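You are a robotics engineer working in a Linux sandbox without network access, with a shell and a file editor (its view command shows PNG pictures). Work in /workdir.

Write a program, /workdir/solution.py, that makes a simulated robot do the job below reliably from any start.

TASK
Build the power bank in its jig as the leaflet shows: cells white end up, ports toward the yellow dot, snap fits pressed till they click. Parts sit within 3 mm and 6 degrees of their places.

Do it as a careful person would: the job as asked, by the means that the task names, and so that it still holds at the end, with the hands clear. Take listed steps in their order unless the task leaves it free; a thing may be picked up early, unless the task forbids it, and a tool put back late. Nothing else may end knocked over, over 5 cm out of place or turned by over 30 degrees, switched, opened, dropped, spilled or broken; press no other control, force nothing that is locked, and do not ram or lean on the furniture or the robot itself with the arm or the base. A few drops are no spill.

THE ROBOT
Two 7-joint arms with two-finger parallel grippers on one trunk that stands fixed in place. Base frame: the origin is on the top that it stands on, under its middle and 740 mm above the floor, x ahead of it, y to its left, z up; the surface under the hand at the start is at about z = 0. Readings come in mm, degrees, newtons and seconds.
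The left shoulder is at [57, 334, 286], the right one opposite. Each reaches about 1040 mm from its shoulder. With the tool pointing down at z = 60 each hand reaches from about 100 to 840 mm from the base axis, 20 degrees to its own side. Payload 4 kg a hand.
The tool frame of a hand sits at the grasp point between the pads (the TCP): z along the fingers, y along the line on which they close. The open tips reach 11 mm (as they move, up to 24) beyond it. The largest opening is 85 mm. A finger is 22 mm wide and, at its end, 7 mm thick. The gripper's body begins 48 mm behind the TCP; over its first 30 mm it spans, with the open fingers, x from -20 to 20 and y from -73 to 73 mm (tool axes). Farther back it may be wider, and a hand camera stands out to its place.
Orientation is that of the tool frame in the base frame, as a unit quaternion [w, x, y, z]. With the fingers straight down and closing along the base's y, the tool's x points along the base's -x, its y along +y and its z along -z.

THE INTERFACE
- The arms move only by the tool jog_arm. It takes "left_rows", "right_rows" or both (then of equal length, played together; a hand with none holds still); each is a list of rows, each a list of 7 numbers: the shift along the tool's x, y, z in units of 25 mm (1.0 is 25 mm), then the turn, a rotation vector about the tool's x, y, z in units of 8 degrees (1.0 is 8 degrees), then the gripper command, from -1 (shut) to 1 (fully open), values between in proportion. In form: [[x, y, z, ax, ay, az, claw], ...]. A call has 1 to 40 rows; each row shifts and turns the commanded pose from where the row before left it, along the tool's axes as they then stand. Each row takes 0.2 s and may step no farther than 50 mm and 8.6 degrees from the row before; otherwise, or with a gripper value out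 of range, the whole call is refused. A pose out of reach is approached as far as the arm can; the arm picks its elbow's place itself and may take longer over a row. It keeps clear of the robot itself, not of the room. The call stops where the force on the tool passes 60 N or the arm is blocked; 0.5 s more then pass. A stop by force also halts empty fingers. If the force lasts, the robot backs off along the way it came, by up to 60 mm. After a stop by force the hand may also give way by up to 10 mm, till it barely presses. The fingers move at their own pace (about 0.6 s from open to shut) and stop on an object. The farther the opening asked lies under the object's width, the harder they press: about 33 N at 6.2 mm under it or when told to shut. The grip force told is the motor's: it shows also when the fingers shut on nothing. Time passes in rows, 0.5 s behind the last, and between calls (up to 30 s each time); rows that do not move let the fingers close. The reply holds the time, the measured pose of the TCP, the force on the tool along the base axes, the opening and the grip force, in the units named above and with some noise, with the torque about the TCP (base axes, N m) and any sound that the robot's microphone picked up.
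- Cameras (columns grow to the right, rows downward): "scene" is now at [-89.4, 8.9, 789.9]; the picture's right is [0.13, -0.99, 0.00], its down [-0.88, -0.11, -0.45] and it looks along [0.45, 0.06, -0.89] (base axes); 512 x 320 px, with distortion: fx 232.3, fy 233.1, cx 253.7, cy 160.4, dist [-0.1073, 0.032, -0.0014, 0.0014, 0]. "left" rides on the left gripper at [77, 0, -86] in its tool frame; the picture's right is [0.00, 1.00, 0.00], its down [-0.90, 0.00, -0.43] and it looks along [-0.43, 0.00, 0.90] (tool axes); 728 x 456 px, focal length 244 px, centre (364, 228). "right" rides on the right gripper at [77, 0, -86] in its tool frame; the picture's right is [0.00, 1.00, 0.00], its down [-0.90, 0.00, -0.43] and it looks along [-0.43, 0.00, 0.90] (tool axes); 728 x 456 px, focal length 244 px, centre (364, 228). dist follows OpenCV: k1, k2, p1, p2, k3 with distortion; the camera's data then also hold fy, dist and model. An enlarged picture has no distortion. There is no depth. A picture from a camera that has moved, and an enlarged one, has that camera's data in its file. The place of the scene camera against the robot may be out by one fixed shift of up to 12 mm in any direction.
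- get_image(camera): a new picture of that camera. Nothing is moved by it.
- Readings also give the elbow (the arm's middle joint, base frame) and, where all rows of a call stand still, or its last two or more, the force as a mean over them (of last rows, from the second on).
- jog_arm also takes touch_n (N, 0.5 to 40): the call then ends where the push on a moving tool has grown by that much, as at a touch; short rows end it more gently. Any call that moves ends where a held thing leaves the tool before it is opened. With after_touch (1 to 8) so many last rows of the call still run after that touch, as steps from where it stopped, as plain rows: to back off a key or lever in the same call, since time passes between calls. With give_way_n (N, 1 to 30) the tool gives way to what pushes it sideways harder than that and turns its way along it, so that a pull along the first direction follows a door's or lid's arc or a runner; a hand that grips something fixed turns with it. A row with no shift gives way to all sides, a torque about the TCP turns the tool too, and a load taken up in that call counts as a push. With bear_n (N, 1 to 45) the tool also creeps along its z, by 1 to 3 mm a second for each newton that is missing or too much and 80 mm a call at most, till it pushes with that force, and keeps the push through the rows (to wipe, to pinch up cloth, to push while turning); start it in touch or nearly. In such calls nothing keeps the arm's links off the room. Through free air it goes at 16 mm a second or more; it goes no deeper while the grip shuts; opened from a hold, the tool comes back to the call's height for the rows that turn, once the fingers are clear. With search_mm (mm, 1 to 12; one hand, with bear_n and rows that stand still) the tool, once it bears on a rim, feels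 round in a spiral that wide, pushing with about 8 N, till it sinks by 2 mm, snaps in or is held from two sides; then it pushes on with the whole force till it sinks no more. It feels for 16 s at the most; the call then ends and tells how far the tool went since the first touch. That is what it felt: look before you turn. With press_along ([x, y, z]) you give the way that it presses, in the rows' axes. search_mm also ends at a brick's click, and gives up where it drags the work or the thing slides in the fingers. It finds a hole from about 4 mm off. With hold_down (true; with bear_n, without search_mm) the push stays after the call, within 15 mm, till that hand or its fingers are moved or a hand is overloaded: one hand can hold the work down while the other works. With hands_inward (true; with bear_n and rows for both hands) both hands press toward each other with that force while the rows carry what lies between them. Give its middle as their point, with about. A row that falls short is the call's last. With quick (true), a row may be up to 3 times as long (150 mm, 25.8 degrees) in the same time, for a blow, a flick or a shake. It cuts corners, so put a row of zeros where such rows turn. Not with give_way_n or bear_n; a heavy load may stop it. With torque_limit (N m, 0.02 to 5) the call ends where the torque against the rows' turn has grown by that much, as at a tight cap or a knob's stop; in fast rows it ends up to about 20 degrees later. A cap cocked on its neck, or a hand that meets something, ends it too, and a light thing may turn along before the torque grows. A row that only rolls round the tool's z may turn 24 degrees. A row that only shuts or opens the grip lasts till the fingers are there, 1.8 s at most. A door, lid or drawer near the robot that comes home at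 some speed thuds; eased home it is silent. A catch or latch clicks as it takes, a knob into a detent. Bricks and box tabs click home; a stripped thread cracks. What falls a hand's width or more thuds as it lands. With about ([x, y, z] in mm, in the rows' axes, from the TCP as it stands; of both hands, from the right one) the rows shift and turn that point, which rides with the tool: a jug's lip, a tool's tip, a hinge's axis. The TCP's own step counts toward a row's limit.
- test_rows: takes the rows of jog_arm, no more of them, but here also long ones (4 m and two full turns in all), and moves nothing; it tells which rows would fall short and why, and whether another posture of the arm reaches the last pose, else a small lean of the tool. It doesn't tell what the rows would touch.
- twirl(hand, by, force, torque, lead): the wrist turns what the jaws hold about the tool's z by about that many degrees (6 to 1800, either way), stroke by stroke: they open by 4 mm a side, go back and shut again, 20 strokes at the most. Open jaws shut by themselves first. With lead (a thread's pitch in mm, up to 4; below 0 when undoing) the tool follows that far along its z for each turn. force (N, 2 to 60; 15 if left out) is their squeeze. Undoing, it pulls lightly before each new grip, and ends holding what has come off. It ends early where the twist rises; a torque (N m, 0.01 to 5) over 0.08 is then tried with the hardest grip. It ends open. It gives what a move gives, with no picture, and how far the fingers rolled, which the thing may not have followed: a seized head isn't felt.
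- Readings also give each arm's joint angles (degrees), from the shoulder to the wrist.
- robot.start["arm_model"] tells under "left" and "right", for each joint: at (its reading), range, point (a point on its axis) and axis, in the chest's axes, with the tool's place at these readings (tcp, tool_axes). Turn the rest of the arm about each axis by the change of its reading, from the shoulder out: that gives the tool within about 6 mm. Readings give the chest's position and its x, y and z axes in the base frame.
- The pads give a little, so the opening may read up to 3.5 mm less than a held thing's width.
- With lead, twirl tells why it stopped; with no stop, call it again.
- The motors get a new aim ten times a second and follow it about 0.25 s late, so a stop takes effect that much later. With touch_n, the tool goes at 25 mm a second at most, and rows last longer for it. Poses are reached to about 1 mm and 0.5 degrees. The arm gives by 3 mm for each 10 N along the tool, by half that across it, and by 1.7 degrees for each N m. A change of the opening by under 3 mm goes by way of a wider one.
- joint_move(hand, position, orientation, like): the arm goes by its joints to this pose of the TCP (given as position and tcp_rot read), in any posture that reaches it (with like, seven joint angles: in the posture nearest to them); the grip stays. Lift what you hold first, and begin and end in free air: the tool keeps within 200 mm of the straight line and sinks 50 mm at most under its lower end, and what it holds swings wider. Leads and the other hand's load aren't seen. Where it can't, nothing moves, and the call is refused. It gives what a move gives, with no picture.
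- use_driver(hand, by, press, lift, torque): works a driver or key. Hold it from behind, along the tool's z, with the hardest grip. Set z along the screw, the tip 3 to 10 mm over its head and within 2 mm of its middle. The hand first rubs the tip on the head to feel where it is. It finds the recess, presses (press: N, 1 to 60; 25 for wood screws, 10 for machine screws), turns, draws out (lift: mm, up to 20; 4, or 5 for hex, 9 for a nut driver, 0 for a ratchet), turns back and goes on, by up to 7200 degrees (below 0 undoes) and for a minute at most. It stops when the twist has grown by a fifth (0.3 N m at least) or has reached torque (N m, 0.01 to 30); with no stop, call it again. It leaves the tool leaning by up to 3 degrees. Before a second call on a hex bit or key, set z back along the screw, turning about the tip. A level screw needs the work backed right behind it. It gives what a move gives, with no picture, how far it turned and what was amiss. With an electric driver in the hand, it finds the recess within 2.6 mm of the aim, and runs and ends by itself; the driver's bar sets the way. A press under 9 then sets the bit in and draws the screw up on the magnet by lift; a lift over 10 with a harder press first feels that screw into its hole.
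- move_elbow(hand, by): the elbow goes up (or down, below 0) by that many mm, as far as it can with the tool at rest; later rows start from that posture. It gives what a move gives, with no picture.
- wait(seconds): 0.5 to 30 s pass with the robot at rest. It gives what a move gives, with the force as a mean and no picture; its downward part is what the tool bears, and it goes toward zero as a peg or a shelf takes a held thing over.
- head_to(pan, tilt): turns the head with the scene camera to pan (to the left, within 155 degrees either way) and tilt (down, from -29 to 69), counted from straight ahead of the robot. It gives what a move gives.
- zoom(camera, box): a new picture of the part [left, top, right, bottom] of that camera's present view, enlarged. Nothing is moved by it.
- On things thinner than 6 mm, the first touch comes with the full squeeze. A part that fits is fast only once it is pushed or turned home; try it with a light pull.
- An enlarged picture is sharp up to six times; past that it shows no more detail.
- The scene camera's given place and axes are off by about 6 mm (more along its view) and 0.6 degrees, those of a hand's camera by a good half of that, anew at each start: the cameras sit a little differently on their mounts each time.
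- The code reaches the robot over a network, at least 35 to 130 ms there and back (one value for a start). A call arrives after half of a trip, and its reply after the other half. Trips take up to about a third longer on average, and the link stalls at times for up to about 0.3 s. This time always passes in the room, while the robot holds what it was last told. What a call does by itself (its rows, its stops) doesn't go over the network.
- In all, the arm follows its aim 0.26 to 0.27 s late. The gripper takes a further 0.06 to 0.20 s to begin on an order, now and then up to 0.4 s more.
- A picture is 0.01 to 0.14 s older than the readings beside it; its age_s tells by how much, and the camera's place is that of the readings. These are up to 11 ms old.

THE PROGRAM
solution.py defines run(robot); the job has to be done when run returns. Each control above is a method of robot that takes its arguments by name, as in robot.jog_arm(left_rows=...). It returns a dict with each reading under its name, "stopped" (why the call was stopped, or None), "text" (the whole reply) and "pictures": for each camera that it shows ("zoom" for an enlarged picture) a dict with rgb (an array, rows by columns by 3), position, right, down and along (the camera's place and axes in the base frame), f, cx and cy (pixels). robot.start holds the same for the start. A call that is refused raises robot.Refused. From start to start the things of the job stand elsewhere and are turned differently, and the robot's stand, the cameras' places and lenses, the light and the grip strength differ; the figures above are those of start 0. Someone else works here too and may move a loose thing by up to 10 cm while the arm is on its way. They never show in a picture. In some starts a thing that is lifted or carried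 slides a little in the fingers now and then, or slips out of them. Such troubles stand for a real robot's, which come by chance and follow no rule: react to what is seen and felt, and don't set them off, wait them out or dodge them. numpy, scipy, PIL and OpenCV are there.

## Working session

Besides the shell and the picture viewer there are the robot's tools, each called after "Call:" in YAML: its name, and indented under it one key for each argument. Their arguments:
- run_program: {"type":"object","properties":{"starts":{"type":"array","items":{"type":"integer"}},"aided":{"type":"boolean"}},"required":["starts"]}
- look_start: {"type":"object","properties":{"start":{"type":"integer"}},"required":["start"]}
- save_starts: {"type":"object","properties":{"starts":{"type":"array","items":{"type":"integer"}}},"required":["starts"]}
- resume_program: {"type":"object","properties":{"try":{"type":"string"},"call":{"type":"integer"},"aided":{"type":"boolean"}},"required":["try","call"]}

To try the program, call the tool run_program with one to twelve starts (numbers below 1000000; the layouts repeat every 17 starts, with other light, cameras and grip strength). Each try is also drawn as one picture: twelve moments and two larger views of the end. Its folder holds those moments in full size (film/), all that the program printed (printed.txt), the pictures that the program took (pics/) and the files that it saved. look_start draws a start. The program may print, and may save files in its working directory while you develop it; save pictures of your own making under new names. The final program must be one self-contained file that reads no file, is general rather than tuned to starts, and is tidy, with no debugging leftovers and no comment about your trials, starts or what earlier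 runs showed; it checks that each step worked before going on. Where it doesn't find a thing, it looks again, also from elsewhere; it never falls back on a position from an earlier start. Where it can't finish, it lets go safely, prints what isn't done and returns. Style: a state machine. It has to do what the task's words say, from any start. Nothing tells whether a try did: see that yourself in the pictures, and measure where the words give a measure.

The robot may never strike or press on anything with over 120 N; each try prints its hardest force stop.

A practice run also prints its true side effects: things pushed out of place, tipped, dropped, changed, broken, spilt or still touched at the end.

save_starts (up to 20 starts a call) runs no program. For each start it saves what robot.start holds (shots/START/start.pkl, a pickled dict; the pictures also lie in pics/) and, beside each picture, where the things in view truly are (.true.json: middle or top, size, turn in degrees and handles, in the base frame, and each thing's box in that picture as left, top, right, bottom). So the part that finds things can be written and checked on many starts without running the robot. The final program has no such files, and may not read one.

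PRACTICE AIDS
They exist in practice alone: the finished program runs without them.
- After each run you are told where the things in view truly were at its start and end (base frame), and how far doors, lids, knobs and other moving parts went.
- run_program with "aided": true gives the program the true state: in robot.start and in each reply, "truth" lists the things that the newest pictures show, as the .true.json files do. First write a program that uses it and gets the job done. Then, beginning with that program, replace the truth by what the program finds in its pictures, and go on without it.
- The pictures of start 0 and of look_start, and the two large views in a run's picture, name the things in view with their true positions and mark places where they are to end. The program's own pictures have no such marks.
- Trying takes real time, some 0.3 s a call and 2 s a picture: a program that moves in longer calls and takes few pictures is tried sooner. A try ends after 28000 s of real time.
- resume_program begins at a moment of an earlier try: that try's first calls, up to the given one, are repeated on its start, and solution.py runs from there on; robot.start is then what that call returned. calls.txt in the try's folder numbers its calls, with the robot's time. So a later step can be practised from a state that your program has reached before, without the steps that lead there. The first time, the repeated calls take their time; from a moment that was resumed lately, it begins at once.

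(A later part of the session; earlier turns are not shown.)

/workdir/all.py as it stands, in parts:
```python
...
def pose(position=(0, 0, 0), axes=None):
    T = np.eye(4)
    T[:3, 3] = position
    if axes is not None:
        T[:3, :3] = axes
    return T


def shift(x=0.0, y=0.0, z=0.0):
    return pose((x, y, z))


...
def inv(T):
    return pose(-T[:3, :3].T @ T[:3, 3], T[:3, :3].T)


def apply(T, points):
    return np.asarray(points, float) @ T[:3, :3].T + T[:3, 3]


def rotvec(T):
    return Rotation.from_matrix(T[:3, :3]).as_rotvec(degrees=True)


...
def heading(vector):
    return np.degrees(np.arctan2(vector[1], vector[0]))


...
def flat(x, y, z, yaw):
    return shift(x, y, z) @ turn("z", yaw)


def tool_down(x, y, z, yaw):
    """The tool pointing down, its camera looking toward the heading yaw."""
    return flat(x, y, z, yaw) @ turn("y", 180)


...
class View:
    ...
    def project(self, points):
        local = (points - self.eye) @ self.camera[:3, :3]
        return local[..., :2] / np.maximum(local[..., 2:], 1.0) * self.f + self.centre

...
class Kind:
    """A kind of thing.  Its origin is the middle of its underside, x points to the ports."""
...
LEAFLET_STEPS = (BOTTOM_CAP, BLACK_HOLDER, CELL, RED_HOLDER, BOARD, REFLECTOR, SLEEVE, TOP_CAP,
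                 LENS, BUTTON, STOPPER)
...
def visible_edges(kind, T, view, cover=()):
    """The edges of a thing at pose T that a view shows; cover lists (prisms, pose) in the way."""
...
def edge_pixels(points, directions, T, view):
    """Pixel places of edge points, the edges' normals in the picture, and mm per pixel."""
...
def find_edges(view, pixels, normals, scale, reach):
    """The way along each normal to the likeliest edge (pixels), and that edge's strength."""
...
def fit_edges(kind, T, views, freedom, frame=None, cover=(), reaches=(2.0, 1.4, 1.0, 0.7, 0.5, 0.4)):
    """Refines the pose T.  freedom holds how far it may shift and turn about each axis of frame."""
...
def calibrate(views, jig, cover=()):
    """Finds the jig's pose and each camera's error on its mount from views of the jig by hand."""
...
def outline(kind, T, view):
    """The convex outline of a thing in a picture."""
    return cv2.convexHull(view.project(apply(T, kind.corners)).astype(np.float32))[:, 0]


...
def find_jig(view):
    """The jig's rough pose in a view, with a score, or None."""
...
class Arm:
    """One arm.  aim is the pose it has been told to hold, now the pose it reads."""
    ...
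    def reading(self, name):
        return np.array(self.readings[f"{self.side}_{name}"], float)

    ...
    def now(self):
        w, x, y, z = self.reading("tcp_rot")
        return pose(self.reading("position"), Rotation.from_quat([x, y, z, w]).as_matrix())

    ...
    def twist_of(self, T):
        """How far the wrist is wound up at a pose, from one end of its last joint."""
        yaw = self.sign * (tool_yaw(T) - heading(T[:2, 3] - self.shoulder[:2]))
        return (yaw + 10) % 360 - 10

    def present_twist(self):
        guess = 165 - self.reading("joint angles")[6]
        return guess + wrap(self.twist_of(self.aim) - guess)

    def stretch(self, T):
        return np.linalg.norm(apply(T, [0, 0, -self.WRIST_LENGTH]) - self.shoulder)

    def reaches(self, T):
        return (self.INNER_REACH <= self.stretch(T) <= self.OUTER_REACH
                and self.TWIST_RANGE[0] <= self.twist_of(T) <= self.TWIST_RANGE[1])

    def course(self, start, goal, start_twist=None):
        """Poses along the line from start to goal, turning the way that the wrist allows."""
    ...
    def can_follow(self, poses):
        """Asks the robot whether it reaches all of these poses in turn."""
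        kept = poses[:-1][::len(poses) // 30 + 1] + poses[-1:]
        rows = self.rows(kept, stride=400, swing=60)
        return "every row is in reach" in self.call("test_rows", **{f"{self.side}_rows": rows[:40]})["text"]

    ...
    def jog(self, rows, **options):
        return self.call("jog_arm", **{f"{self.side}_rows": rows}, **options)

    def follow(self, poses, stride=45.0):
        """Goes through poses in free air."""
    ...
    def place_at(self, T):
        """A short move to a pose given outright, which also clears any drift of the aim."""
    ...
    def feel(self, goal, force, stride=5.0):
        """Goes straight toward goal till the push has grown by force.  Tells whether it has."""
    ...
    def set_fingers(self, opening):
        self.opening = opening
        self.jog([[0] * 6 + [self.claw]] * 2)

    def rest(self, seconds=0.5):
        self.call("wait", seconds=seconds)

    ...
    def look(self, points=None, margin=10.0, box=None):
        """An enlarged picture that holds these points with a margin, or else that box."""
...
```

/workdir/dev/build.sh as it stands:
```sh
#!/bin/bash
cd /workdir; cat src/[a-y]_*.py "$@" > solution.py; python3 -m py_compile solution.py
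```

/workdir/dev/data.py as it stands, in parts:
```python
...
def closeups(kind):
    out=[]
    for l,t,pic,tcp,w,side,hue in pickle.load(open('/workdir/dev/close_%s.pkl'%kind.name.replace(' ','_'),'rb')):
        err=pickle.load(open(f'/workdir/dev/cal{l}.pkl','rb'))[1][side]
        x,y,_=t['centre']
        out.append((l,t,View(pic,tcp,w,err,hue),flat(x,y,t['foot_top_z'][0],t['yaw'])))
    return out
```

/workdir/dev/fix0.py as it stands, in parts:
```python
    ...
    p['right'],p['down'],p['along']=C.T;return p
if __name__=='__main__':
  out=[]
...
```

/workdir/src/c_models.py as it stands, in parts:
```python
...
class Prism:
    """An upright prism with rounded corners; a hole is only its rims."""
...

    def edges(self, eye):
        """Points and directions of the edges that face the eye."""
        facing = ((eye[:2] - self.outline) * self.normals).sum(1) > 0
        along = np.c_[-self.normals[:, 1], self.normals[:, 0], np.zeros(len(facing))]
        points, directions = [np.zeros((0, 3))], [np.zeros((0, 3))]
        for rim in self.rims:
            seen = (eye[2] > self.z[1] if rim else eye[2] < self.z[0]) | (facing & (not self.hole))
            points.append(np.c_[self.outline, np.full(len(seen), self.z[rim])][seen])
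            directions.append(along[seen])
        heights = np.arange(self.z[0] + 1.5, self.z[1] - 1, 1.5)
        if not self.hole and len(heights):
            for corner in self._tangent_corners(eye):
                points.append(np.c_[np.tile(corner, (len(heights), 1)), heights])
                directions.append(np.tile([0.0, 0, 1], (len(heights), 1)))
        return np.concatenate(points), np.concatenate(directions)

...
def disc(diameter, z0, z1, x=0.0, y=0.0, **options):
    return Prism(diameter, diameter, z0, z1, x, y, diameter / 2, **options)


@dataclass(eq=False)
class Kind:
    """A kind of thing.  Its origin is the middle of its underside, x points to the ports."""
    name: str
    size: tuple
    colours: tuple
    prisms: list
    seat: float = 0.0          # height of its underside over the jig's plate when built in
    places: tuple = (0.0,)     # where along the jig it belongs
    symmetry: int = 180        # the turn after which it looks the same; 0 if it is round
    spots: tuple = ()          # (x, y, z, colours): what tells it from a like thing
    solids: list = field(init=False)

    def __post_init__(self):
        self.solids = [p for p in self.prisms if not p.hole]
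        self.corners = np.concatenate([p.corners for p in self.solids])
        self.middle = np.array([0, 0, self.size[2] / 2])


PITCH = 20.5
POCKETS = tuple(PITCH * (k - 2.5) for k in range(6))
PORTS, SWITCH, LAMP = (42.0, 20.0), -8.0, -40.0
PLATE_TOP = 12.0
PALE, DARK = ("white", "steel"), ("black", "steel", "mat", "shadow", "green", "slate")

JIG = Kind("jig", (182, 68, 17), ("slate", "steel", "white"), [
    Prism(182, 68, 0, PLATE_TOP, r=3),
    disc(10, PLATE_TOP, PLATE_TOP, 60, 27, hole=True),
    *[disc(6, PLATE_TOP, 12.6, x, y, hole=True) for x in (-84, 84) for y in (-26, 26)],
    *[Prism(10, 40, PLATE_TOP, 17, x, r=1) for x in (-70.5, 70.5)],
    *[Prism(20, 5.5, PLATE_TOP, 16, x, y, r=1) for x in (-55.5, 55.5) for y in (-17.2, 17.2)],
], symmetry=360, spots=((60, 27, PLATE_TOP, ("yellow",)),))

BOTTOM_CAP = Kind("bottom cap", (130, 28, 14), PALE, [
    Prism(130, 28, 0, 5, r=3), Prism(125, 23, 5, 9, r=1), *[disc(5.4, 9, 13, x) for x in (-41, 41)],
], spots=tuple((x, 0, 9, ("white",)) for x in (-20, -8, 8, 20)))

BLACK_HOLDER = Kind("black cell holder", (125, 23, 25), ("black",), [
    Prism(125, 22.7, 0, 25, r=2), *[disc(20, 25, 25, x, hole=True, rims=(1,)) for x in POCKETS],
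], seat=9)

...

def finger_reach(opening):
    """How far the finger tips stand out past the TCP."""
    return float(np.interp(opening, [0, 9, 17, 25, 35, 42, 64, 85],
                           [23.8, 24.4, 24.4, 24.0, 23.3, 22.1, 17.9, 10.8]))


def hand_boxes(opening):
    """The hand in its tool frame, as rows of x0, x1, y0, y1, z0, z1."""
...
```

View /tmp/m.png

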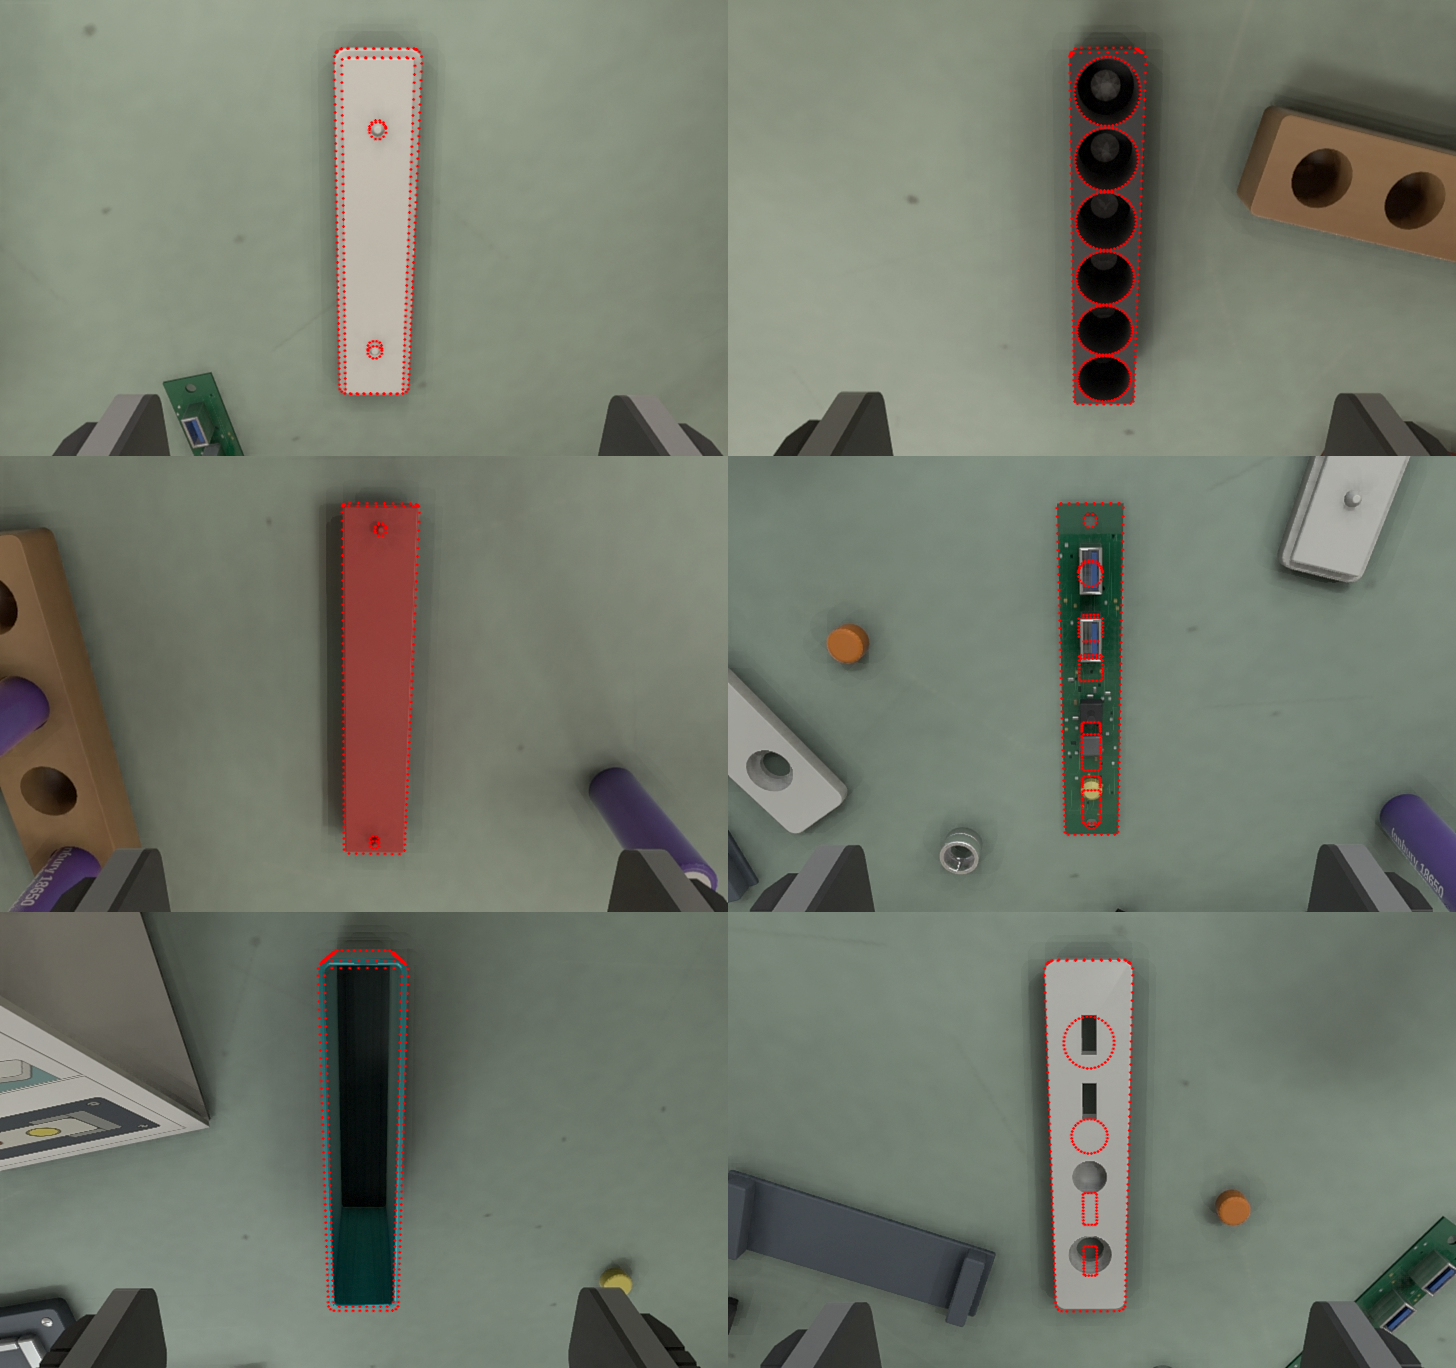

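```bash
cd /workdir && sed -i "s/flat(x,y,t\['foot_top_z'\]\[0\],t\['yaw'\])/flat(x,y,t['foot_top_z'][0],t['yaw']+180)/" dev/data.py && cat > dev/dims.py <<'E'
from data import *
def resid(k,items,reach=.8):
    rows={}
    for v,T in items:
        eye=apply(inv(T),v.eye)
        for i,p in enumerate(k.prisms):
            kk=Kind('x',k.size,(),k.prisms);kk.prisms=[p]
            P,Dn=visible_edges(kk,T,v)
            if len(P)<3: continue
            px,n,sc=edge_pixels(P,Dn,T,v);off,st=find_edges(v,px,n,sc,reach)
            out=np.c_[Dn[:,1],-Dn[:,0],0*Dn[:,0]]
            vert=abs(Dn[:,2])>.5
            o2=np.c_[P[:,:2]-p.middle,0*P[:,0]];o2/=np.linalg.norm(o2,axis=1,keepdims=True);out[vert]=o2[vert]
            g=((v.project(apply(T,P+.1*out))-px)*n).sum(1)/.1
            m=off/g
            away=(out[:,:2]*(P[:,:2]-eye[:2])).sum(1)>0
            for j in range(len(P)):
                if st[j]<.15: continue
                z='side' if vert[j] else P[j,2]
                d='+x' if out[j,0]>.8 else '-x' if out[j,0]<-.8 else 'y' if abs(out[j,1])>.8 else None
                if p.middle[0]==0 and d in('+x','-x'): d='x far' if away[j] else 'x near'
                if d: rows.setdefault((i,str(z),d),[]).append((m[j],st[j]))
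    for key in sorted(rows):
        a=np.array(rows[key]);p=k.prisms[key[0]]
        if len(a)>15: print('  ',key,p.half*2,p.middle,'n',len(a),'out %.2f iqr %.2f str %.2f'%(np.median(a[:,0]),np.subtract(*np.percentile(a[:,0],[75,25])),np.median(a[:,1])))
if __name__=='__main__':
  for k in LEAFLET_STEPS:
    if len(sys.argv)>1 and not any(a in k.name for a in sys.argv[1:]): continue
    it=[];E=[]
    for l,t,v,T in closeups(k)[:30]:
        if t['tilt']: continue
        f=fit_edges(k,T,[v],(3,3,0,0,0,3 if k.symmetry else 0));it.append((v,f.pose));E.append([*(inv(T)@f.pose)[:2,3],rotvec(inv(T)@f.pose)[2],f.support])
    E=np.array(E);print(k.name,len(E),'mean',E.mean(0),'sd',E.std(0),'max',abs(E).max(0),'minsup',E[:,3].min())
    resid(k,it)
E
python3 dev/dims.py
```

```text
bottom cap 13 mean [ 0.04 -0.09  0.15  0.9 ] sd [0.38 0.36 0.55 0.03] max [0.63 0.83 1.17 0.94] minsup 0.8234290480613708
   (0, '0.0', 'x near') [130.  28.] [0. 0.] n 130 out 0.07 iqr 0.35 str 2.25
   (0, '5.0', 'x far') [130.  28.] [0. 0.] n 130 out 0.27 iqr 0.36 str 2.15
   (0, '5.0', 'x near') [130.  28.] [0. 0.] n 130 out 0.28 iqr 0.40 str 2.21
   (0, '5.0', 'y') [130.  28.] [0. 0.] n 1326 out 0.08 iqr 0.11 str 2.36
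   (0, 'side', 'x near') [130.  28.] [0. 0.] n 52 out -0.27 iqr 0.30 str 2.24
   (1, '5.0', 'x near') [125.  23.] [0. 0.] n 104 out 0.01 iqr 0.18 str 1.38
   (1, '9.0', 'x far') [125.  23.] [0. 0.] n 104 out 0.14 iqr 0.34 str 2.27
   (1, '9.0', 'x near') [125.  23.] [0. 0.] n 104 out 0.24 iqr 0.21 str 1.36
   (1, '9.0', 'y') [125.  23.] [0. 0.] n 1274 out -0.12 iqr 0.25 str 1.27
   (1, 'side', 'x near') [125.  23.] [0. 0.] n 26 out -0.11 iqr 0.32 str 0.89
   (2, '13.0', '+x') [5.4 5.4] [-41.   0.] n 22 out 0.18 iqr 0.44 str 0.46
   (2, '13.0', '-x') [5.4 5.4] [-41.   0.] n 18 out -0.80 iqr 0.70 str 0.40
   (2, '13.0', 'y') [5.4 5.4] [-41.   0.] n 47 out -0.47 iqr 0.63 str 0.58
   (2, '9.0', '+x') [5.4 5.4] [-41.   0.] n 22 out -0.37 iqr 0.27 str 1.03
   (2, '9.0', 'y') [5.4 5.4] [-41.   0.] n 25 out -0.29 iqr 0.15 str 0.79
   (2, 'side', 'y') [5.4 5.4] [-41.   0.] n 24 out -0.21 iqr 0.25 str 0.91
   (3, '13.0', '+x') [5.4 5.4] [41.  0.] n 22 out 0.55 iqr 0.93 str 0.58
   (3, '13.0', '-x') [5.4 5.4] [41.  0.] n 21 out -0.86 iqr 0.28 str 1.40
   (3, '13.0', 'y') [5.4 5.4] [41.  0.] n 42 out -0.31 iqr 0.36 str 1.00
   (3, '9.0', '+x') [5.4 5.4] [41.  0.] n 21 out 0.05 iqr 0.21 str 0.66
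   (3, '9.0', 'y') [5.4 5.4] [41.  0.] n 23 out -0.21 iqr 0.15 str 0.92
   (3, 'side', 'y') [5.4 5.4] [41.  0.] n 26 out -0.25 iqr 0.12 str 1.02
black cell holder 15 mean [ 0.14  0.07 -0.01  0.88] sd [0.42 0.28 0.53 0.05] max [0.92 0.58 1.1  0.95] minsup 0.7601622343063354
   (0, '0.0', 'x near') [125.   22.7] [0. 0.] n 135 out -0.04 iqr 0.45 str 0.85
   (0, '25.0', 'x far') [125.   22.7] [0. 0.] n 135 out -0.13 iqr 0.13 str 2.29
   (0, '25.0', 'x near') [125.   22.7] [0. 0.] n 116 out 0.01 iqr 0.40 str 0.60
   (0, '25.0', 'y') [125.   22.7] [0. 0.] n 1452 out 0.11 iqr 0.12 str 1.07
   (0, 'side', 'x near') [125.   22.7] [0. 0.] n 434 out 0.00 iqr 0.13 str 1.06
   (1, '25.0', '+x') [20. 20.] [-51.25   0.  ] n 150 out -0.09 iqr 0.22 str 2.47
   (1, '25.0', '-x') [20. 20.] [-51.25   0.  ] n 150 out -0.23 iqr 0.51 str 2.18
   (1, '25.0', 'y') [20. 20.] [-51.25   0.  ] n 295 out -0.05 iqr 0.19 str 1.76
   (2, '25.0', '+x') [20. 20.] [-30.75   0.  ] n 150 out -0.07 iqr 0.15 str 2.12
   (2, '25.0', '-x') [20. 20.] [-30.75   0.  ] n 150 out -0.26 iqr 0.36 str 2.36
   (2, '25.0', 'y') [20. 20.] [-30.75   0.  ] n 290 out -0.05 iqr 0.17 str 1.78
   (3, '25.0', '+x') [20. 20.] [-10.25   0.  ] n 149 out -0.10 iqr 0.18 str 1.60
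   (3, '25.0', '-x') [20. 20.] [-10.25   0.  ] n 150 out -0.14 iqr 0.22 str 1.82
   (3, '25.0', 'y') [20. 20.] [-10.25   0.  ] n 297 out -0.05 iqr 0.15 str 1.70
   (4, '25.0', '+x') [20. 20.] [10.25  0.  ] n 150 out -0.18 iqr 0.25 str 1.80
   (4, '25.0', '-x') [20. 20.] [10.25  0.  ] n 150 out -0.10 iqr 0.19 str 1.66
   (4, '25.0', 'y') [20. 20.] [10.25  0.  ] n 298 out -0.03 iqr 0.13 str 1.63
   (5, '25.0', '+x') [20. 20.] [30.75  0.  ] n 150 out -0.32 iqr 0.39 str 2.26
   (5, '25.0', '-x') [20. 20.] [30.75  0.  ] n 150 out -0.06 iqr 0.16 str 1.84
   (5, '25.0', 'y') [20. 20.] [30.75  0.  ] n 300 out -0.04 iqr 0.11 str 1.66
   (6, '25.0', '+x') [20. 20.] [51.25  0.  ] n 150 out -0.41 iqr 0.55 str 2.24
   (6, '25.0', '-x') [20. 20.] [51.25  0.  ] n 150 out -0.03 iqr 0.24 str 1.99
   (6, '25.0', 'y') [20. 20.] [51.25  0.  ] n 300 out -0.02 iqr 0.14 str 1.57
cell 30 mean [0.14 0.15 0.   0.92] sd [0.55 0.54 0.   0.03] max [1.12 1.28 0.   0.97] minsup 0.8465273380279541
   (0, '0.0', 'x near') [18.3 18.3] [0. 0.] n 264 out -0.28 iqr 0.51 str 0.48
   (0, '0.0', 'y') [18.3 18.3] [0. 0.] n 243 out -0.31 iqr 0.40 str 0.50
   (0, '65.0', 'x far') [18.3 18.3] [0. 0.] n 317 out -0.13 iqr 0.23 str 1.21
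   (0, '65.0', 'x near') [18.3 18.3] [0. 0.] n 283 out 0.06 iqr 0.18 str 0.73
   (0, '65.0', 'y') [18.3 18.3] [0. 0.] n 600 out -0.05 iqr 0.21 str 1.09
   (0, 'side', 'x far') [18.3 18.3] [0. 0.] n 462 out 0.03 iqr 0.07 str 0.98
   (0, 'side', 'x near') [18.3 18.3] [0. 0.] n 378 out 0.03 iqr 0.16 str 0.97
   (0, 'side', 'y') [18.3 18.3] [0. 0.] n 1296 out 0.03 iqr 0.17 str 0.87
   (1, '65.0', 'x far') [13.4 13.4] [0. 0.] n 186 out 0.12 iqr 0.32 str 2.81
   (1, '65.0', 'x near') [13.4 13.4] [0. 0.] n 174 out -0.34 iqr 0.34 str 2.55
   (1, '65.0', 'y') [13.4 13.4] [0. 0.] n 360 out -0.08 iqr 0.31 str 2.70
   (2, '66.0', 'x far') [7.6 7.6] [0. 0.] n 122 out -0.20 iqr 0.31 str 1.39
   (2, '66.0', 'x near') [7.6 7.6] [0. 0.] n 118 out -0.10 iqr 0.20 str 2.06
   (2, '66.0', 'y') [7.6 7.6] [0. 0.] n 240 out -0.12 iqr 0.25 str 1.61
red cell holder 14 mean [ 0.13 -0.17  0.05  0.83] sd [0.37 0.29 0.48 0.04] max [0.94 0.75 1.11 0.87] minsup 0.7530120611190796
   (0, '0.0', 'x near') [125.   23.3] [0. 0.] n 112 out -0.03 iqr 0.17 str 0.93
   (0, '14.0', 'x far') [125.   23.3] [0. 0.] n 112 out -0.71 iqr 0.37 str 1.44
   (0, '14.0', 'x near') [125.   23.3] [0. 0.] n 112 out 0.04 iqr 0.34 str 0.93
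   (0, '14.0', 'y') [125.   23.3] [0. 0.] n 1372 out -0.14 iqr 0.17 str 1.22
   (0, 'side', 'x near') [125.   23.3] [0. 0.] n 224 out -0.58 iqr 0.49 str 0.97
   (1, '14.0', 'y') [3.4 3.4] [-56.   0.] n 27 out -0.05 iqr 0.13 str 0.91
   (1, '17.5', '+x') [3.4 3.4] [-56.   0.] n 25 out -0.23 iqr 0.70 str 0.87
   (1, '17.5', '-x') [3.4 3.4] [-56.   0.] n 26 out 0.14 iqr 0.60 str 0.73
   (1, '17.5', 'y') [3.4 3.4] [-56.   0.] n 54 out -0.04 iqr 0.27 str 0.65
   (1, 'side', 'y') [3.4 3.4] [-56.   0.] n 28 out -0.04 iqr 0.19 str 0.73
   (2, '14.0', '-x') [3.4 3.4] [56.  0.] n 16 out -0.02 iqr 0.26 str 1.65
   (2, '14.0', 'y') [3.4 3.4] [56.  0.] n 28 out -0.08 iqr 0.20 str 0.95
   (2, '17.5', '+x') [3.4 3.4] [56.  0.] n 27 out 0.00 iqr 0.90 str 1.00
   (2, '17.5', '-x') [3.4 3.4] [56.  0.] n 26 out -0.19 iqr 0.43 str 0.54
   (2, '17.5', 'y') [3.4 3.4] [56.  0.] n 56 out -0.07 iqr 0.45 str 0.55
   (2, 'side', 'y') [3.4 3.4] [56.  0.] n 28 out -0.02 iqr 0.15 str 0.68
charge board 12 mean [ 0.1  -0.05 -0.1   0.84] sd [0.36 0.38 0.29 0.06] max [0.64 0.8  0.58 0.93] minsup 0.7435706257820129
   (0, '0.0', 'x near') [122.  21.] [0. 0.] n 96 out -0.08 iqr 0.08 str 1.48
   (0, '1.6', 'x far') [122.  21.] [0. 0.] n 96 out -0.13 iqr 0.20 str 2.09
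   (0, '1.6', 'x near') [122.  21.] [0. 0.] n 96 out 0.03 iqr 0.10 str 1.48
   (0, '1.6', 'y') [122.  21.] [0. 0.] n 1152 out -0.05 iqr 0.13 str 1.69
   (1, '1.6', '+x') [14.   6.5] [42.  0.] n 44 out -0.14 iqr 1.20 str 1.03
   (1, '13.0', '+x') [14.   6.5] [42.  0.] n 60 out 0.21 iqr 0.25 str 3.68
   (1, '13.0', '-x') [14.   6.5] [42.  0.] n 60 out 0.19 iqr 0.12 str 3.97
   (1, '13.0', 'y') [14.   6.5] [42.  0.] n 264 out 0.29 iqr 0.36 str 4.27
   (1, 'side', '+x') [14.   6.5] [42.  0.] n 102 out 0.48 iqr 0.47 str 1.25
   (1, 'side', '-x') [14.   6.5] [42.  0.] n 42 out 0.03 iqr 0.68 str 0.60
   (2, '1.6', '+x') [14.   6.5] [20.  0.] n 44 out 0.08 iqr 0.28 str 0.44
   (2, '13.0', '+x') [14.   6.5] [20.  0.] n 60 out 0.27 iqr 0.25 str 4.07
   (2, '13.0', '-x') [14.   6.5] [20.  0.] n 60 out 0.15 iqr 0.15 str 3.71
   (2, '13.0', 'y') [14.   6.5] [20.  0.] n 264 out 0.33 iqr 0.30 str 4.33
   (2, 'side', '+x') [14.   6.5] [20.  0.] n 102 out 0.50 iqr 0.77 str 0.96
   (2, 'side', '-x') [14.   6.5] [20.  0.] n 42 out 0.08 iqr 0.31 str 0.90
   (3, '1.6', '+x') [8. 8.] [-8.  0.] n 54 out -0.01 iqr 0.38 str 1.27
   (3, '1.6', '-x') [8. 8.] [-8.  0.] n 18 out -0.01 iqr 0.22 str 0.50
   (3, '5.6', '+x') [8. 8.] [-8.  0.] n 72 out -0.25 iqr 0.62 str 0.96
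   (3, '5.6', '-x') [8. 8.] [-8.  0.] n 72 out 0.31 iqr 0.74 str 0.73
   (3, '5.6', 'y') [8. 8.] [-8.  0.] n 144 out -0.06 iqr 0.34 str 0.48
   (4, '1.6', '+x') [8. 8.] [-22.   0.] n 45 out -0.83 iqr 0.32 str 1.90
   (4, '5.6', '+x') [8. 8.] [-22.   0.] n 60 out 0.87 iqr 0.25 str 2.05
   (4, '5.6', '-x') [8. 8.] [-22.   0.] n 59 out -1.01 iqr 0.97 str 1.15
   (4, '5.6', 'y') [8. 8.] [-22.   0.] n 120 out 0.13 iqr 0.35 str 1.21
   (5, '1.6', '+x') [7.8 7.8] [-40.   0.] n 36 out 0.01 iqr 0.44 str 1.62
   (5, '1.6', 'y') [7.8 7.8] [-40.   0.] n 47 out 0.03 iqr 0.49 str 2.21
   (5, '5.6', '+x') [7.8 7.8] [-40.   0.] n 48 out 0.69 iqr 0.75 str 2.35
   (5, '5.6', '-x') [7.8 7.8] [-40.   0.] n 48 out -0.55 iqr 0.68 str 2.88
   (5, '5.6', 'y') [7.8 7.8] [-40.   0.] n 96 out 0.12 iqr 0.39 str 2.65
   (5, 'side', 'y') [7.8 7.8] [-40.   0.] n 24 out 0.16 iqr 0.16 str 2.97
   (6, '1.6', '+x') [4.2 4.2] [-56.   0.] n 24 out 0.07 iqr 0.20 str 0.55
   (6, '1.6', '-x') [4.2 4.2] [-56.   0.] n 24 out 0.08 iqr 0.19 str 1.18
   (6, '1.6', 'y') [4.2 4.2] [-56.   0.] n 48 out 0.01 iqr 0.28 str 0.63
   (7, '1.6', '+x') [4.2 4.2] [56.  0.] n 24 out 0.13 iqr 0.28 str 0.85
   (7, '1.6', '-x') [4.2 4.2] [56.  0.] n 18 out 0.01 iqr 0.24 str 0.72
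   (7, '1.6', 'y') [4.2 4.2] [56.  0.] n 42 out -0.03 iqr 0.34 str 0.90
torch reflector 15 mean [-0.02 -0.1  -0.    0.93] sd [0.32 0.37 0.   0.02] max [0.67 0.81 0.   0.96] minsup 0.8924731016159058
   (0, '0.0', 'x near') [14.7 14.7] [0. 0.] n 112 out -0.08 iqr 0.23 str 0.90
   (0, '0.0', 'y') [14.7 14.7] [0. 0.] n 113 out -0.09 iqr 0.22 str 0.69
   (0, '11.0', 'x far') [14.7 14.7] [0. 0.] n 128 out -0.02 iqr 0.29 str 2.31
   (0, '11.0', 'x near') [14.7 14.7] [0. 0.] n 112 out 0.07 iqr 0.23 str 2.56
   (0, '11.0', 'y') [14.7 14.7] [0. 0.] n 240 out 0.09 iqr 0.25 str 2.21
   (0, 'side', 'x far') [14.7 14.7] [0. 0.] n 48 out 0.02 iqr 0.13 str 2.50
   (0, 'side', 'x near') [14.7 14.7] [0. 0.] n 36 out 0.01 iqr 0.30 str 2.72
   (0, 'side', 'y') [14.7 14.7] [0. 0.] n 78 out 0.03 iqr 0.13 str 2.61
   (1, '11.0', 'x far') [11. 11.] [0. 0.] n 96 out 0.18 iqr 0.39 str 1.54
   (1, '11.0', 'x near') [11. 11.] [0. 0.] n 84 out 0.41 iqr 0.43 str 2.97
   (1, '11.0', 'y') [11. 11.] [0. 0.] n 180 out 0.28 iqr 0.29 str 2.26
sleeve 16 mean [-0.24  0.17 -0.13  0.79] sd [0.7  0.26 0.47 0.05] max [1.11 0.64 1.05 0.89] minsup 0.7004663348197937
   (0, '0.0', 'x near') [130.  28.] [0. 0.] n 157 out -0.02 iqr 0.42 str 0.41
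   (0, '92.0', 'x far') [130.  28.] [0. 0.] n 148 out -1.36 iqr 0.48 str 1.67
   (0, '92.0', 'x near') [130.  28.] [0. 0.] n 160 out 0.46 iqr 0.66 str 1.17
   (0, '92.0', 'y') [130.  28.] [0. 0.] n 1631 out -0.21 iqr 0.30 str 1.19
   (0, 'side', 'x near') [130.  28.] [0. 0.] n 1776 out -0.04 iqr 0.39 str 0.79
   (1, '92.0', 'x far') [126.  24.] [0. 0.] n 128 out 0.44 iqr 1.09 str 1.89
   (1, '92.0', 'x near') [126.  24.] [0. 0.] n 120 out 0.76 iqr 0.22 str 3.08
   (1, '92.0', 'y') [126.  24.] [0. 0.] n 1568 out -0.05 iqr 0.17 str 1.32
top cap 15 mean [0.13 0.01 0.13 0.88] sd [0.36 0.29 0.44 0.06] max [0.76 0.66 0.89 0.95] minsup 0.7406418323516846
   (0, '10.0', 'x far') [130.   27.8] [0. 0.] n 150 out -0.45 iqr 0.36 str 2.20
   (0, '10.0', 'x near') [130.   27.8] [0. 0.] n 150 out -0.01 iqr 0.53 str 2.56
   (0, '10.0', 'y') [130.   27.8] [0. 0.] n 1511 out 0.04 iqr 0.14 str 3.02
   (0, '3.0', 'x near') [130.   27.8] [0. 0.] n 150 out -0.36 iqr 0.53 str 2.55
   (0, 'side', 'x near') [130.   27.8] [0. 0.] n 90 out -0.61 iqr 0.22 str 2.71
   (2, '10.0', '+x') [13.  5.] [42.  0.] n 60 out -0.30 iqr 0.24 str 3.59
   (2, '10.0', '-x') [13.  5.] [42.  0.] n 60 out -0.27 iqr 0.33 str 3.03
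   (2, '10.0', 'y') [13.  5.] [42.  0.] n 300 out -0.20 iqr 0.14 str 4.45
   (3, '10.0', '+x') [13.  5.] [20.  0.] n 60 out -0.38 iqr 0.30 str 3.61
   (3, '10.0', '-x') [13.  5.] [20.  0.] n 59 out -0.22 iqr 0.22 str 3.04
   (3, '10.0', 'y') [13.  5.] [20.  0.] n 300 out -0.21 iqr 0.16 str 4.20
   (4, '10.0', '+x') [12.6 12.6] [-8.  0.] n 83 out -0.07 iqr 0.14 str 1.89
   (4, '10.0', '-x') [12.6 12.6] [-8.  0.] n 88 out -0.09 iqr 0.11 str 2.90
   (4, '10.0', 'y') [12.6 12.6] [-8.  0.] n 177 out -0.13 iqr 0.16 str 2.88
   (5, '10.0', '+x') [16.6 16.6] [-40.   0.] n 118 out -0.30 iqr 0.49 str 2.55
   (5, '10.0', '-x') [16.6 16.6] [-40.   0.] n 120 out -0.05 iqr 0.09 str 2.65
   (5, '10.0', 'y') [16.6 16.6] [-40.   0.] n 240 out -0.09 iqr 0.13 str 2.41
torch lens 16 mean [-0.13  0.08 -0.    0.98] sd [0.47 0.29 0.   0.02] max [1.09 0.63 0.   1.  ] minsup 0.9420289993286133
   (0, '0.0', 'x near') [15.8 15.8] [0. 0.] n 123 out -0.28 iqr 0.26 str 1.05
   (0, '0.0', 'y') [15.8 15.8] [0. 0.] n 120 out -0.27 iqr 0.26 str 1.19
   (0, '9.0', 'x far') [15.8 15.8] [0. 0.] n 133 out 0.04 iqr 0.05 str 1.74
   (0, '9.0', 'x near') [15.8 15.8] [0. 0.] n 123 out 0.06 iqr 0.09 str 0.94
   (0, '9.0', 'y') [15.8 15.8] [0. 0.] n 256 out 0.06 iqr 0.07 str 1.63
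   (0, 'side', 'x far') [15.8 15.8] [0. 0.] n 20 out 0.11 iqr 0.06 str 1.92
   (0, 'side', 'x near') [15.8 15.8] [0. 0.] n 20 out 0.10 iqr 0.06 str 2.24
   (0, 'side', 'y') [15.8 15.8] [0. 0.] n 60 out 0.07 iqr 0.05 str 2.12
button 15 mean [-0.17 -0.11 -0.    0.95] sd [0.43 0.57 0.   0.03] max [1.15 1.41 0.   1.  ] minsup 0.8986111879348755
   (0, '0.0', 'x near') [11.9 11.9] [0. 0.] n 82 out -0.35 iqr 0.38 str 0.84
   (0, '0.0', 'y') [11.9 11.9] [0. 0.] n 86 out -0.42 iqr 0.38 str 0.74
   (0, '9.0', 'x far') [11.9 11.9] [0. 0.] n 98 out -0.00 iqr 0.08 str 1.26
   (0, '9.0', 'x near') [11.9 11.9] [0. 0.] n 82 out 0.02 iqr 0.17 str 0.83
   (0, '9.0', 'y') [11.9 11.9] [0. 0.] n 180 out 0.01 iqr 0.13 str 1.12
   (0, 'side', 'x far') [11.9 11.9] [0. 0.] n 45 out 0.01 iqr 0.08 str 1.15
   (0, 'side', 'x near') [11.9 11.9] [0. 0.] n 40 out 0.01 iqr 0.09 str 1.19
   (0, 'side', 'y') [11.9 11.9] [0. 0.] n 35 out -0.01 iqr 0.06 str 1.24
dust stopper 21 mean [0.   0.02 0.12 0.77] sd [0.46 0.47 0.45 0.09] max [0.83 0.78 1.08 0.89] minsup 0.5267193913459778
   (0, '14.0', 'x far') [16.   9.2] [0. 0.] n 143 out -0.27 iqr 0.80 str 1.90
   (0, '14.0', 'x near') [16.   9.2] [0. 0.] n 108 out 0.03 iqr 0.47 str 0.47
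   (0, '14.0', 'y') [16.   9.2] [0. 0.] n 458 out -0.04 iqr 0.50 str 1.07
   (0, '5.5', 'x near') [16.   9.2] [0. 0.] n 106 out -0.09 iqr 0.27 str 1.49
   (0, '5.5', 'y') [16.   9.2] [0. 0.] n 229 out -0.09 iqr 0.55 str 0.84
   (0, 'side', 'x far') [16.   9.2] [0. 0.] n 76 out -0.34 iqr 0.59 str 1.94
   (0, 'side', 'x near') [16.   9.2] [0. 0.] n 92 out -0.07 iqr 0.22 str 1.52
```

```bash
cd /workdir && python3 - <<'E'
import re
s=open('src/c_models.py').read()
a=s.index('@dataclass(eq=False)\nclass Kind');b=s.index('def finger_reach')
s=s[:a]+'''@dataclass(eq=False)
class Kind:
    """A kind of thing.  Its origin is the middle of its underside, x points to the ports."""
    name: str
    size: tuple
    colours: tuple
    prisms: list
    symmetry: int = 180        # the turn after which it looks the same; 0 if it is round
    spots: tuple = ()          # (x, y, z, colours): what tells it from a like thing
    grip: tuple = ()           # x, height of the finger tips and width where it is held
    seat: float = 0.0          # height of its underside over the jig's plate when built in
    entry: float = 0.0         # how far over its seat it first meets what it goes on
    places: tuple = (0.0,)     # where along the jig it belongs

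    def __post_init__(self):
        self.solids = [p for p in self.prisms if not p.hole]
        self.corners = np.concatenate([p.corners for p in self.solids])
        self.surface = np.concatenate([p.surface() for p in self.solids])
        self.middle = np.array([0, 0, self.size[2] / 2])


PITCH = 20.4
POCKETS = tuple(PITCH * (k - 2.5) for k in range(6))
PORTS, SWITCH, LAMP = (42.0, 20.0), -8.0, -40.0
PLATE_TOP = 12.0
PALE, DARK = ("white", "steel"), ("black", "steel", "mat", "shadow", "green", "slate")

JIG = Kind("jig", (182, 68, 17), ("slate", "steel", "white"), [
    Prism(182, 68, 0, PLATE_TOP, r=3),
    disc(10, PLATE_TOP, PLATE_TOP, 60, 27, hole=True),
    *[disc(6, PLATE_TOP, 12.6, x, y, hole=True) for x in (-84, 84) for y in (-26, 26)],
    *[Prism(10, 40, PLATE_TOP, 17, x, r=1) for x in (-70.5, 70.5)],
    *[Prism(20, 5.5, PLATE_TOP, 16, x, y, r=1) for x in (-55.5, 55.5) for y in (-17.2, 17.2)],
], symmetry=360, spots=((60, 27, PLATE_TOP, ("yellow",)),))

BOTTOM_CAP = Kind("bottom cap", (130, 28, 14), PALE, [
    Prism(130.2, 28.1, 0, 5, r=3), Prism(125.2, 22.9, 5, 9, r=1), *[disc(5, 9, 13, x, rims=(0,)) for x in (-41, 41)],
], spots=tuple((x, 0, 9, ("white",)) for x in (-20, -8, 8, 20)), grip=(0, 0.9, 28), entry=5)

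BLACK_HOLDER = Kind("black cell holder", (125, 23, 25), ("black",), [
    Prism(125, 22.9, 0, 25, r=2), *[disc(19.9, 25, 25, x, hole=True, rims=(1,)) for x in POCKETS],
], grip=(0, 9, 22.9), seat=9, entry=5)

CELL = Kind("cell", (18.2, 18.2, 66), ("purple",), [
    disc(18.3, 0.4, 65), disc(13.2, 65, 65, hole=True, rims=(1,)), disc(7.4, 65, 66, rims=(1,)),
], symmetry=0, spots=((5.3, 0, 65, PALE), (-5.3, 0, 65, PALE), (0, 5.3, 65, PALE), (0, -5.3, 65, PALE)),
    grip=(0, 42, 18.3), seat=14, entry=20, places=POCKETS)

RED_HOLDER = Kind("red cell holder", (125, 23.3, 18.5), ("red",), [
    Prism(124.5, 23, 0, 14, r=1), *[disc(3.3, 14, 17.5, x) for x in (-56, 56)],
    *[disc(20, 0, 0, x, hole=True, rims=(0,)) for x in POCKETS],
], grip=(0, 2, 23), seat=70, entry=10)

BOARD = Kind("charge board", (122, 21, 13), ("green",), [
    Prism(121.9, 20.9, 0, 1.6), *[Prism(14.3, 7, 1.6, 13, x) for x in PORTS],
    Prism(8, 8, 1.6, 5.6, SWITCH), Prism(8, 8, 1.6, 5.6, -21, r=1), disc(8, 1.6, 5.6, LAMP),
    *[disc(4.3, 0, 1.6, x, hole=True) for x in (-56, 56)],
], symmetry=360, spots=((LAMP, 0, 5, ("yellow",)),), grip=(31, 4, 7), seat=84, entry=4.5)

REFLECTOR = Kind("torch reflector", (14.7, 14.7, 11), PALE + ("black",), [
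    disc(14.8, 0, 11), disc(11.5, 11, 11, hole=True, rims=(1,)), disc(8.4, 0, 0, hole=True, rims=(0,)),
], symmetry=0, grip=(0, 3, 14.8), seat=85.6, entry=4, places=(LAMP,))

SLEEVE = Kind("sleeve", (130, 28, 92), ("teal",), [
    Prism(129.6, 27.7, 0, 92, r=3), Prism(126.4, 24, 0, 92, r=1, hole=True),
], grip=(0, 64, 28), seat=5, entry=92)

TOP_CAP = Kind("top cap", (130, 28, 10), PALE, [
    Prism(129.6, 27.9, 3, 10, r=3.5), Prism(125, 23, 0, 3, r=1),
    *[Prism(12.5, 4.6, 3, 10, x, hole=True) for x in PORTS],
    disc(12.4, 10, 10, SWITCH, hole=True, rims=(1,)), disc(16.4, 10, 10, LAMP, hole=True, rims=(1,)),
], symmetry=360, spots=((20, 0, 10, DARK), (LAMP, 5, 10, DARK), (LAMP, -5, 10, DARK),
                        (-20, 0, 10, ("white",)), (42, 5.5, 10, ("white",))),
    grip=(0, 4, 27.9), seat=94, entry=3)

LENS = Kind("torch lens", (15.8, 15.8, 9), ("yellow",), [disc(15.9, 0.3, 9)],
            symmetry=0, grip=(0, 4.5, 15.9), seat=100, entry=4, places=(LAMP,))

BUTTON = Kind("button", (11.9, 11.9, 9), ("orange",), [disc(11.9, 0.3, 9)],
              symmetry=0, grip=(0, 4.5, 11.9), seat=100, entry=4, places=(SWITCH,))

STOPPER = Kind("dust stopper", (16, 9.2, 14), ("black",), [
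    Prism(15.8, 9.1, 5.5, 14, r=1), Prism(12, 4.2, 0, 5.5, r=0.5),
], grip=(0, 6.5, 9.1), seat=98.5, entry=5.5, places=PORTS)

LEAFLET_STEPS = (BOTTOM_CAP, BLACK_HOLDER, CELL, RED_HOLDER, BOARD, REFLECTOR, SLEEVE, TOP_CAP,
                 LENS, BUTTON, STOPPER)


'''+s[b:]
s=s.replace('''    def edges(self, eye):''','''    def surface(self):
        """Points on its sides and its top, a few mm apart."""
        ring = np.r_[self.outline[::2], self.corners[:, :2]]
        heights = np.linspace(*self.z, int((self.z[1] - self.z[0]) / 8) + 2)
        inner = list(product(*[np.linspace(-h, h, int(h / 4) + 3)[1:-1] for h in self.half])) + self.middle
        return np.array([(*p, z) for z in heights for p in ring] + [(*p, self.z[1]) for p in inner])

    def edges(self, eye):''')
open('src/c_models.py','w').write(s)
E
cat > dev/mech.py <<'E'


import pickle
NAMES={'purple cell':CELL,'red cell holder':RED_HOLDER,'white bottom cap':BOTTOM_CAP,'black cell holder':BLACK_HOLDER,'charge board':BOARD,'torch reflector':REFLECTOR,'teal sleeve':SLEEVE,'white top cap':TOP_CAP,'orange button':BUTTON,'yellow torch lens':LENS,'dust stopper':STOPPER}
np.set_printoptions(precision=2,suppress=True,linewidth=170)
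def clear(points,T,opening):
    b=hand_boxes(opening);p=apply(inv(T),points)
    p=p[(abs(p[:,:2])<130).all(1)]
    if not len(p): return 99
    o=np.maximum(np.maximum(b[:,::2]-p[:,None],p[:,None]-b[:,1::2]),0)
    return float(np.sqrt((o**2).sum(2).min()))
def run(robot):
    R=dict(robot.start);A={s:Arm(robot,s,R) for s in('left','right')};TR={};D=[]
    def note(t):
        for x in t or []:
            if x['name'] in NAMES and x['centre'][2]<50 and LIVE[0]: TR[(x['name'],tuple(x['centre']))]=x
    LIVE=[1];TAG=[''];note(robot.start['truth']);LAST=[None]
    for a in A.values():
        def mk(a):
            oc=a.call;ov=a.view_of
            def call(c,**k):
                r=oc(c,**k);note(r.get('truth'));LAST[0]=r.get('truth') or LAST[0]
                for line in r['text'].splitlines():
                    if any(w in line for w in('sound','click','thud','heard','microphone','search','sank','felt')): print('   TEXT',line)
                return r
            def view_of(p):
                D.append(dict(side=a.side,pic=p,tcp=a.reading('position'),w=a.width,tag=TAG[0],err=a.mount_error));return ov(p)
            a.call=call;a.view_of=view_of
        mk(a)
    def fly(a,T): a.follow(a.course(a.aim,T,a.present_twist()))
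    def raised(T,z): T=T.copy();T[2,3]=max(z,T[2,3]);return T
    def go(a,T,h):
        a.follow([raised(a.aim,h)]);fly(a,raised(T,h));a.follow([T])
    f=[find_jig(a.view_of(robot.start['pictures'][s])) for s,a in A.items()]
    J=max([x for x in f if x],key=lambda x:x[0])[1];jx,jy=J[:2,3]
    def park(a): go(a,tool_down(350,jy+a.sign*400,300,90*a.sign),300)
    for a in A.values(): park(a);a.look(box=[154,0,574,263])
    V={}
    for s,a in A.items():
        V[s]=[]
        for yaw,dy,h in ((90,70,240),(180,0,135),(90,-50,135),(0,0,135)):
            fly(a,tool_down(jx,jy+dy*a.sign,h,yaw*a.sign));V[s].append(a.look(apply(J,JIG.corners),14))
        park(a)
    J,err,used,rms=calibrate(V,J);print('jig',J[:3,3],heading(J[:3,0]),err,used,rms)
    for s,a in A.items(): a.mount_error=err[s]
    LIVE[0]=0
    things=[[NAMES[t['name']],flat(*t['centre'][:2],round(t['foot_top_z'][0]),t['yaw']+180)] for t in TR.values()]
    print([k.name for k,_ in things])
    P=J@shift(z=PLATE_TOP);last=None;built=[(JIG.solids,J)]
    def err_of(a,T): return (inv(P)@a.now)[:3,3]-(inv(P)@T)[:3,3]
    def settle(a,T,tol=.15):
        off=np.zeros(3)
        for i in range(5):
            a.follow([shift(*off)@shift(z=5)@T]);a.follow([shift(*off)@T],2.0);a.rest()
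            e=a.now[:3,3]-T[:3,3];print('   settle',err_of(a,T),rotvec(a.now@inv(T)))
            if np.linalg.norm(e[:2])<tol: break
            off-=e*[1,1,0]*.8
    try:
      for kind in LEAFLET_STEPS:
        for place in kind.places:
            opts=[];gx,gz,gw=kind.grip
            for th in [t for t in things if t[0] is kind]:
                others=np.concatenate([apply(T,k.surface) for k,T in things if T is not th[1]]+[apply(J,JIG.surface)])
                for a in A.values():
                    for yaw in ((0,180) if kind.symmetry else range(0,360,30)):
                        G=tool_down(gx,0,gz+finger_reach(gw),yaw);T=th[1]@G
                        if not a.reaches(T) or apply(T,[100,0,0])[0]>jx+190: continue
                        c=clear(others,T,gw+12)
                        opts.append((abs(a.stretch(T)-480)*.5+abs(a.twist_of(T)-150)*.5-(30 if a is last else 0)+20*max(0,8-c),a,th,yaw,c))
            for _,a,th,yaw,c in sorted(opts,key=lambda o:o[0]):
                G=tool_down(gx,0,gz+finger_reach(gw),yaw)
                if last not in (None,a): park(last);last=None
                H=shift(z=75)@th[1]@G
                if a.can_follow([raised(a.aim,200)]+a.course(raised(a.aim,200),raised(H,200),a.present_twist())+[th[1]@G]): break
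            last=a;print('==',kind.name,place,a.side,yaw,'clear %.1f'%c,'t',R['time'])
            a.opening=gw+12;go(a,H,200)
            TAG[0]=('hover',kind.name);v=a.look(apply(th[1],kind.corners),12)
            f=fit_edges(kind,th[1],[v],(3,3,0,0,0,3 if kind.symmetry else 0));T0=f.pose
            a.follow([shift(z=12)@T0@G]);a.place_at(shift(z=8)@T0@G)
            if a.feel(T0@G,6): print('   touched on the way')
            a.rest();held=inv(a.now)@T0;print('   fit',round(f.support,2),'grasp err',(inv(T0@G)@a.now)[:3,3])
            a.set_fingers(0);a.rest();print('   width',a.width,a.reading('grip_force'),a.reading('force'))
            held=inv(G)
            seen=inv(a.now)@T0;held=pose([seen[0,3],0,seen[2,3]],held[:3,:3])
            things=[t for t in things if t is not th]
            a.follow([shift(z=30)@a.aim],10)
            cands=[P@flat(place,0,kind.seat,y) for y in ((0,) if kind.symmetry==360 else (0,180) if kind.symmetry else (-yaw,180-yaw))]
            S=min(cands,key=lambda S:abs(a.twist_of(S@inv(held))-130))
            go(a,shift(z=kind.entry+12)@S@inv(held),125+gz+24)
            a.place_at(a.aim)
            TAG[0]=('hand',kind.name,held);v=a.look(apply(a.aim@held,kind.corners),10)
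            for fr in ((1,.5,1,.5,1,.5),(1,.5,0,0,0,.5 if kind.symmetry else 0)):
                f=fit_edges(kind,v.tool@held,[v],fr,frame=v.tool@shift(z=18))
                d=inv(v.tool)@f.pose@inv(held);print('   in hand',(inv(v.tool)@f.pose)[:3,3]-held[:3,3],rotvec(d),round(f.support,2),f.count)
            held=inv(v.tool)@f.pose
            settle(a,shift(z=kind.entry+2.5)@S@inv(held))
            def rep(tag): X=inv(S)@a.now@held;print('   ',tag,X[:3,3],rotvec(X),'aim z %.1f'%((inv(S)@a.aim@held)[2,3]),'F',P[:3,:3].T@a.reading('force'),a.reading('moment'))
            hit=a.feel(shift(z=-kind.entry-10)@a.aim,3,1.0 if kind.entry<22 else 3);a.rest();rep('touch %s'%hit)
            for i in range(12):
                a.aim,rows=shift(z=-1.2)@a.aim,a.rows([shift(z=-1.2)@a.aim],.7);a.jog(rows);a.rest();rep('push')
                if a.reading('force')[2]>18 or a.reading('force')[2]<-18: break
            z=a.now[2,3];a.follow([shift(z=z-a.aim[2,3]-.3)@a.aim],2);a.rest();rep('eased');zz=(inv(S)@a.now@held)[2,3]
            a.set_fingers(gw+10);a.rest();a.follow([shift(z=kind.size[2]-gz+25)@a.aim],15)
            S=shift(z=zz)@S
            TAG[0]=('placed',kind.name,S);v=a.look(apply(S,kind.corners),14)
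            f=fit_edges(kind,S,[v],(1,1,0,0,0,1 if kind.symmetry else 0),cover=built);print('   placed',(inv(P)@f.pose)[:3,3],round(f.support,2))
            print('   truth',[(t['centre'],t['foot_top_z'],t['tilt']) for t in LAST[0] if NAMES.get(t['name']) is kind and abs(t['centre'][1]-S[1,3])<8])
            built.append((kind.solids,S))
    finally:
        pickle.dump((D,J),open('data.pkl','wb'))
    park(a)
E
dev/build.sh dev/mech.py
```

```text
(no output)
```

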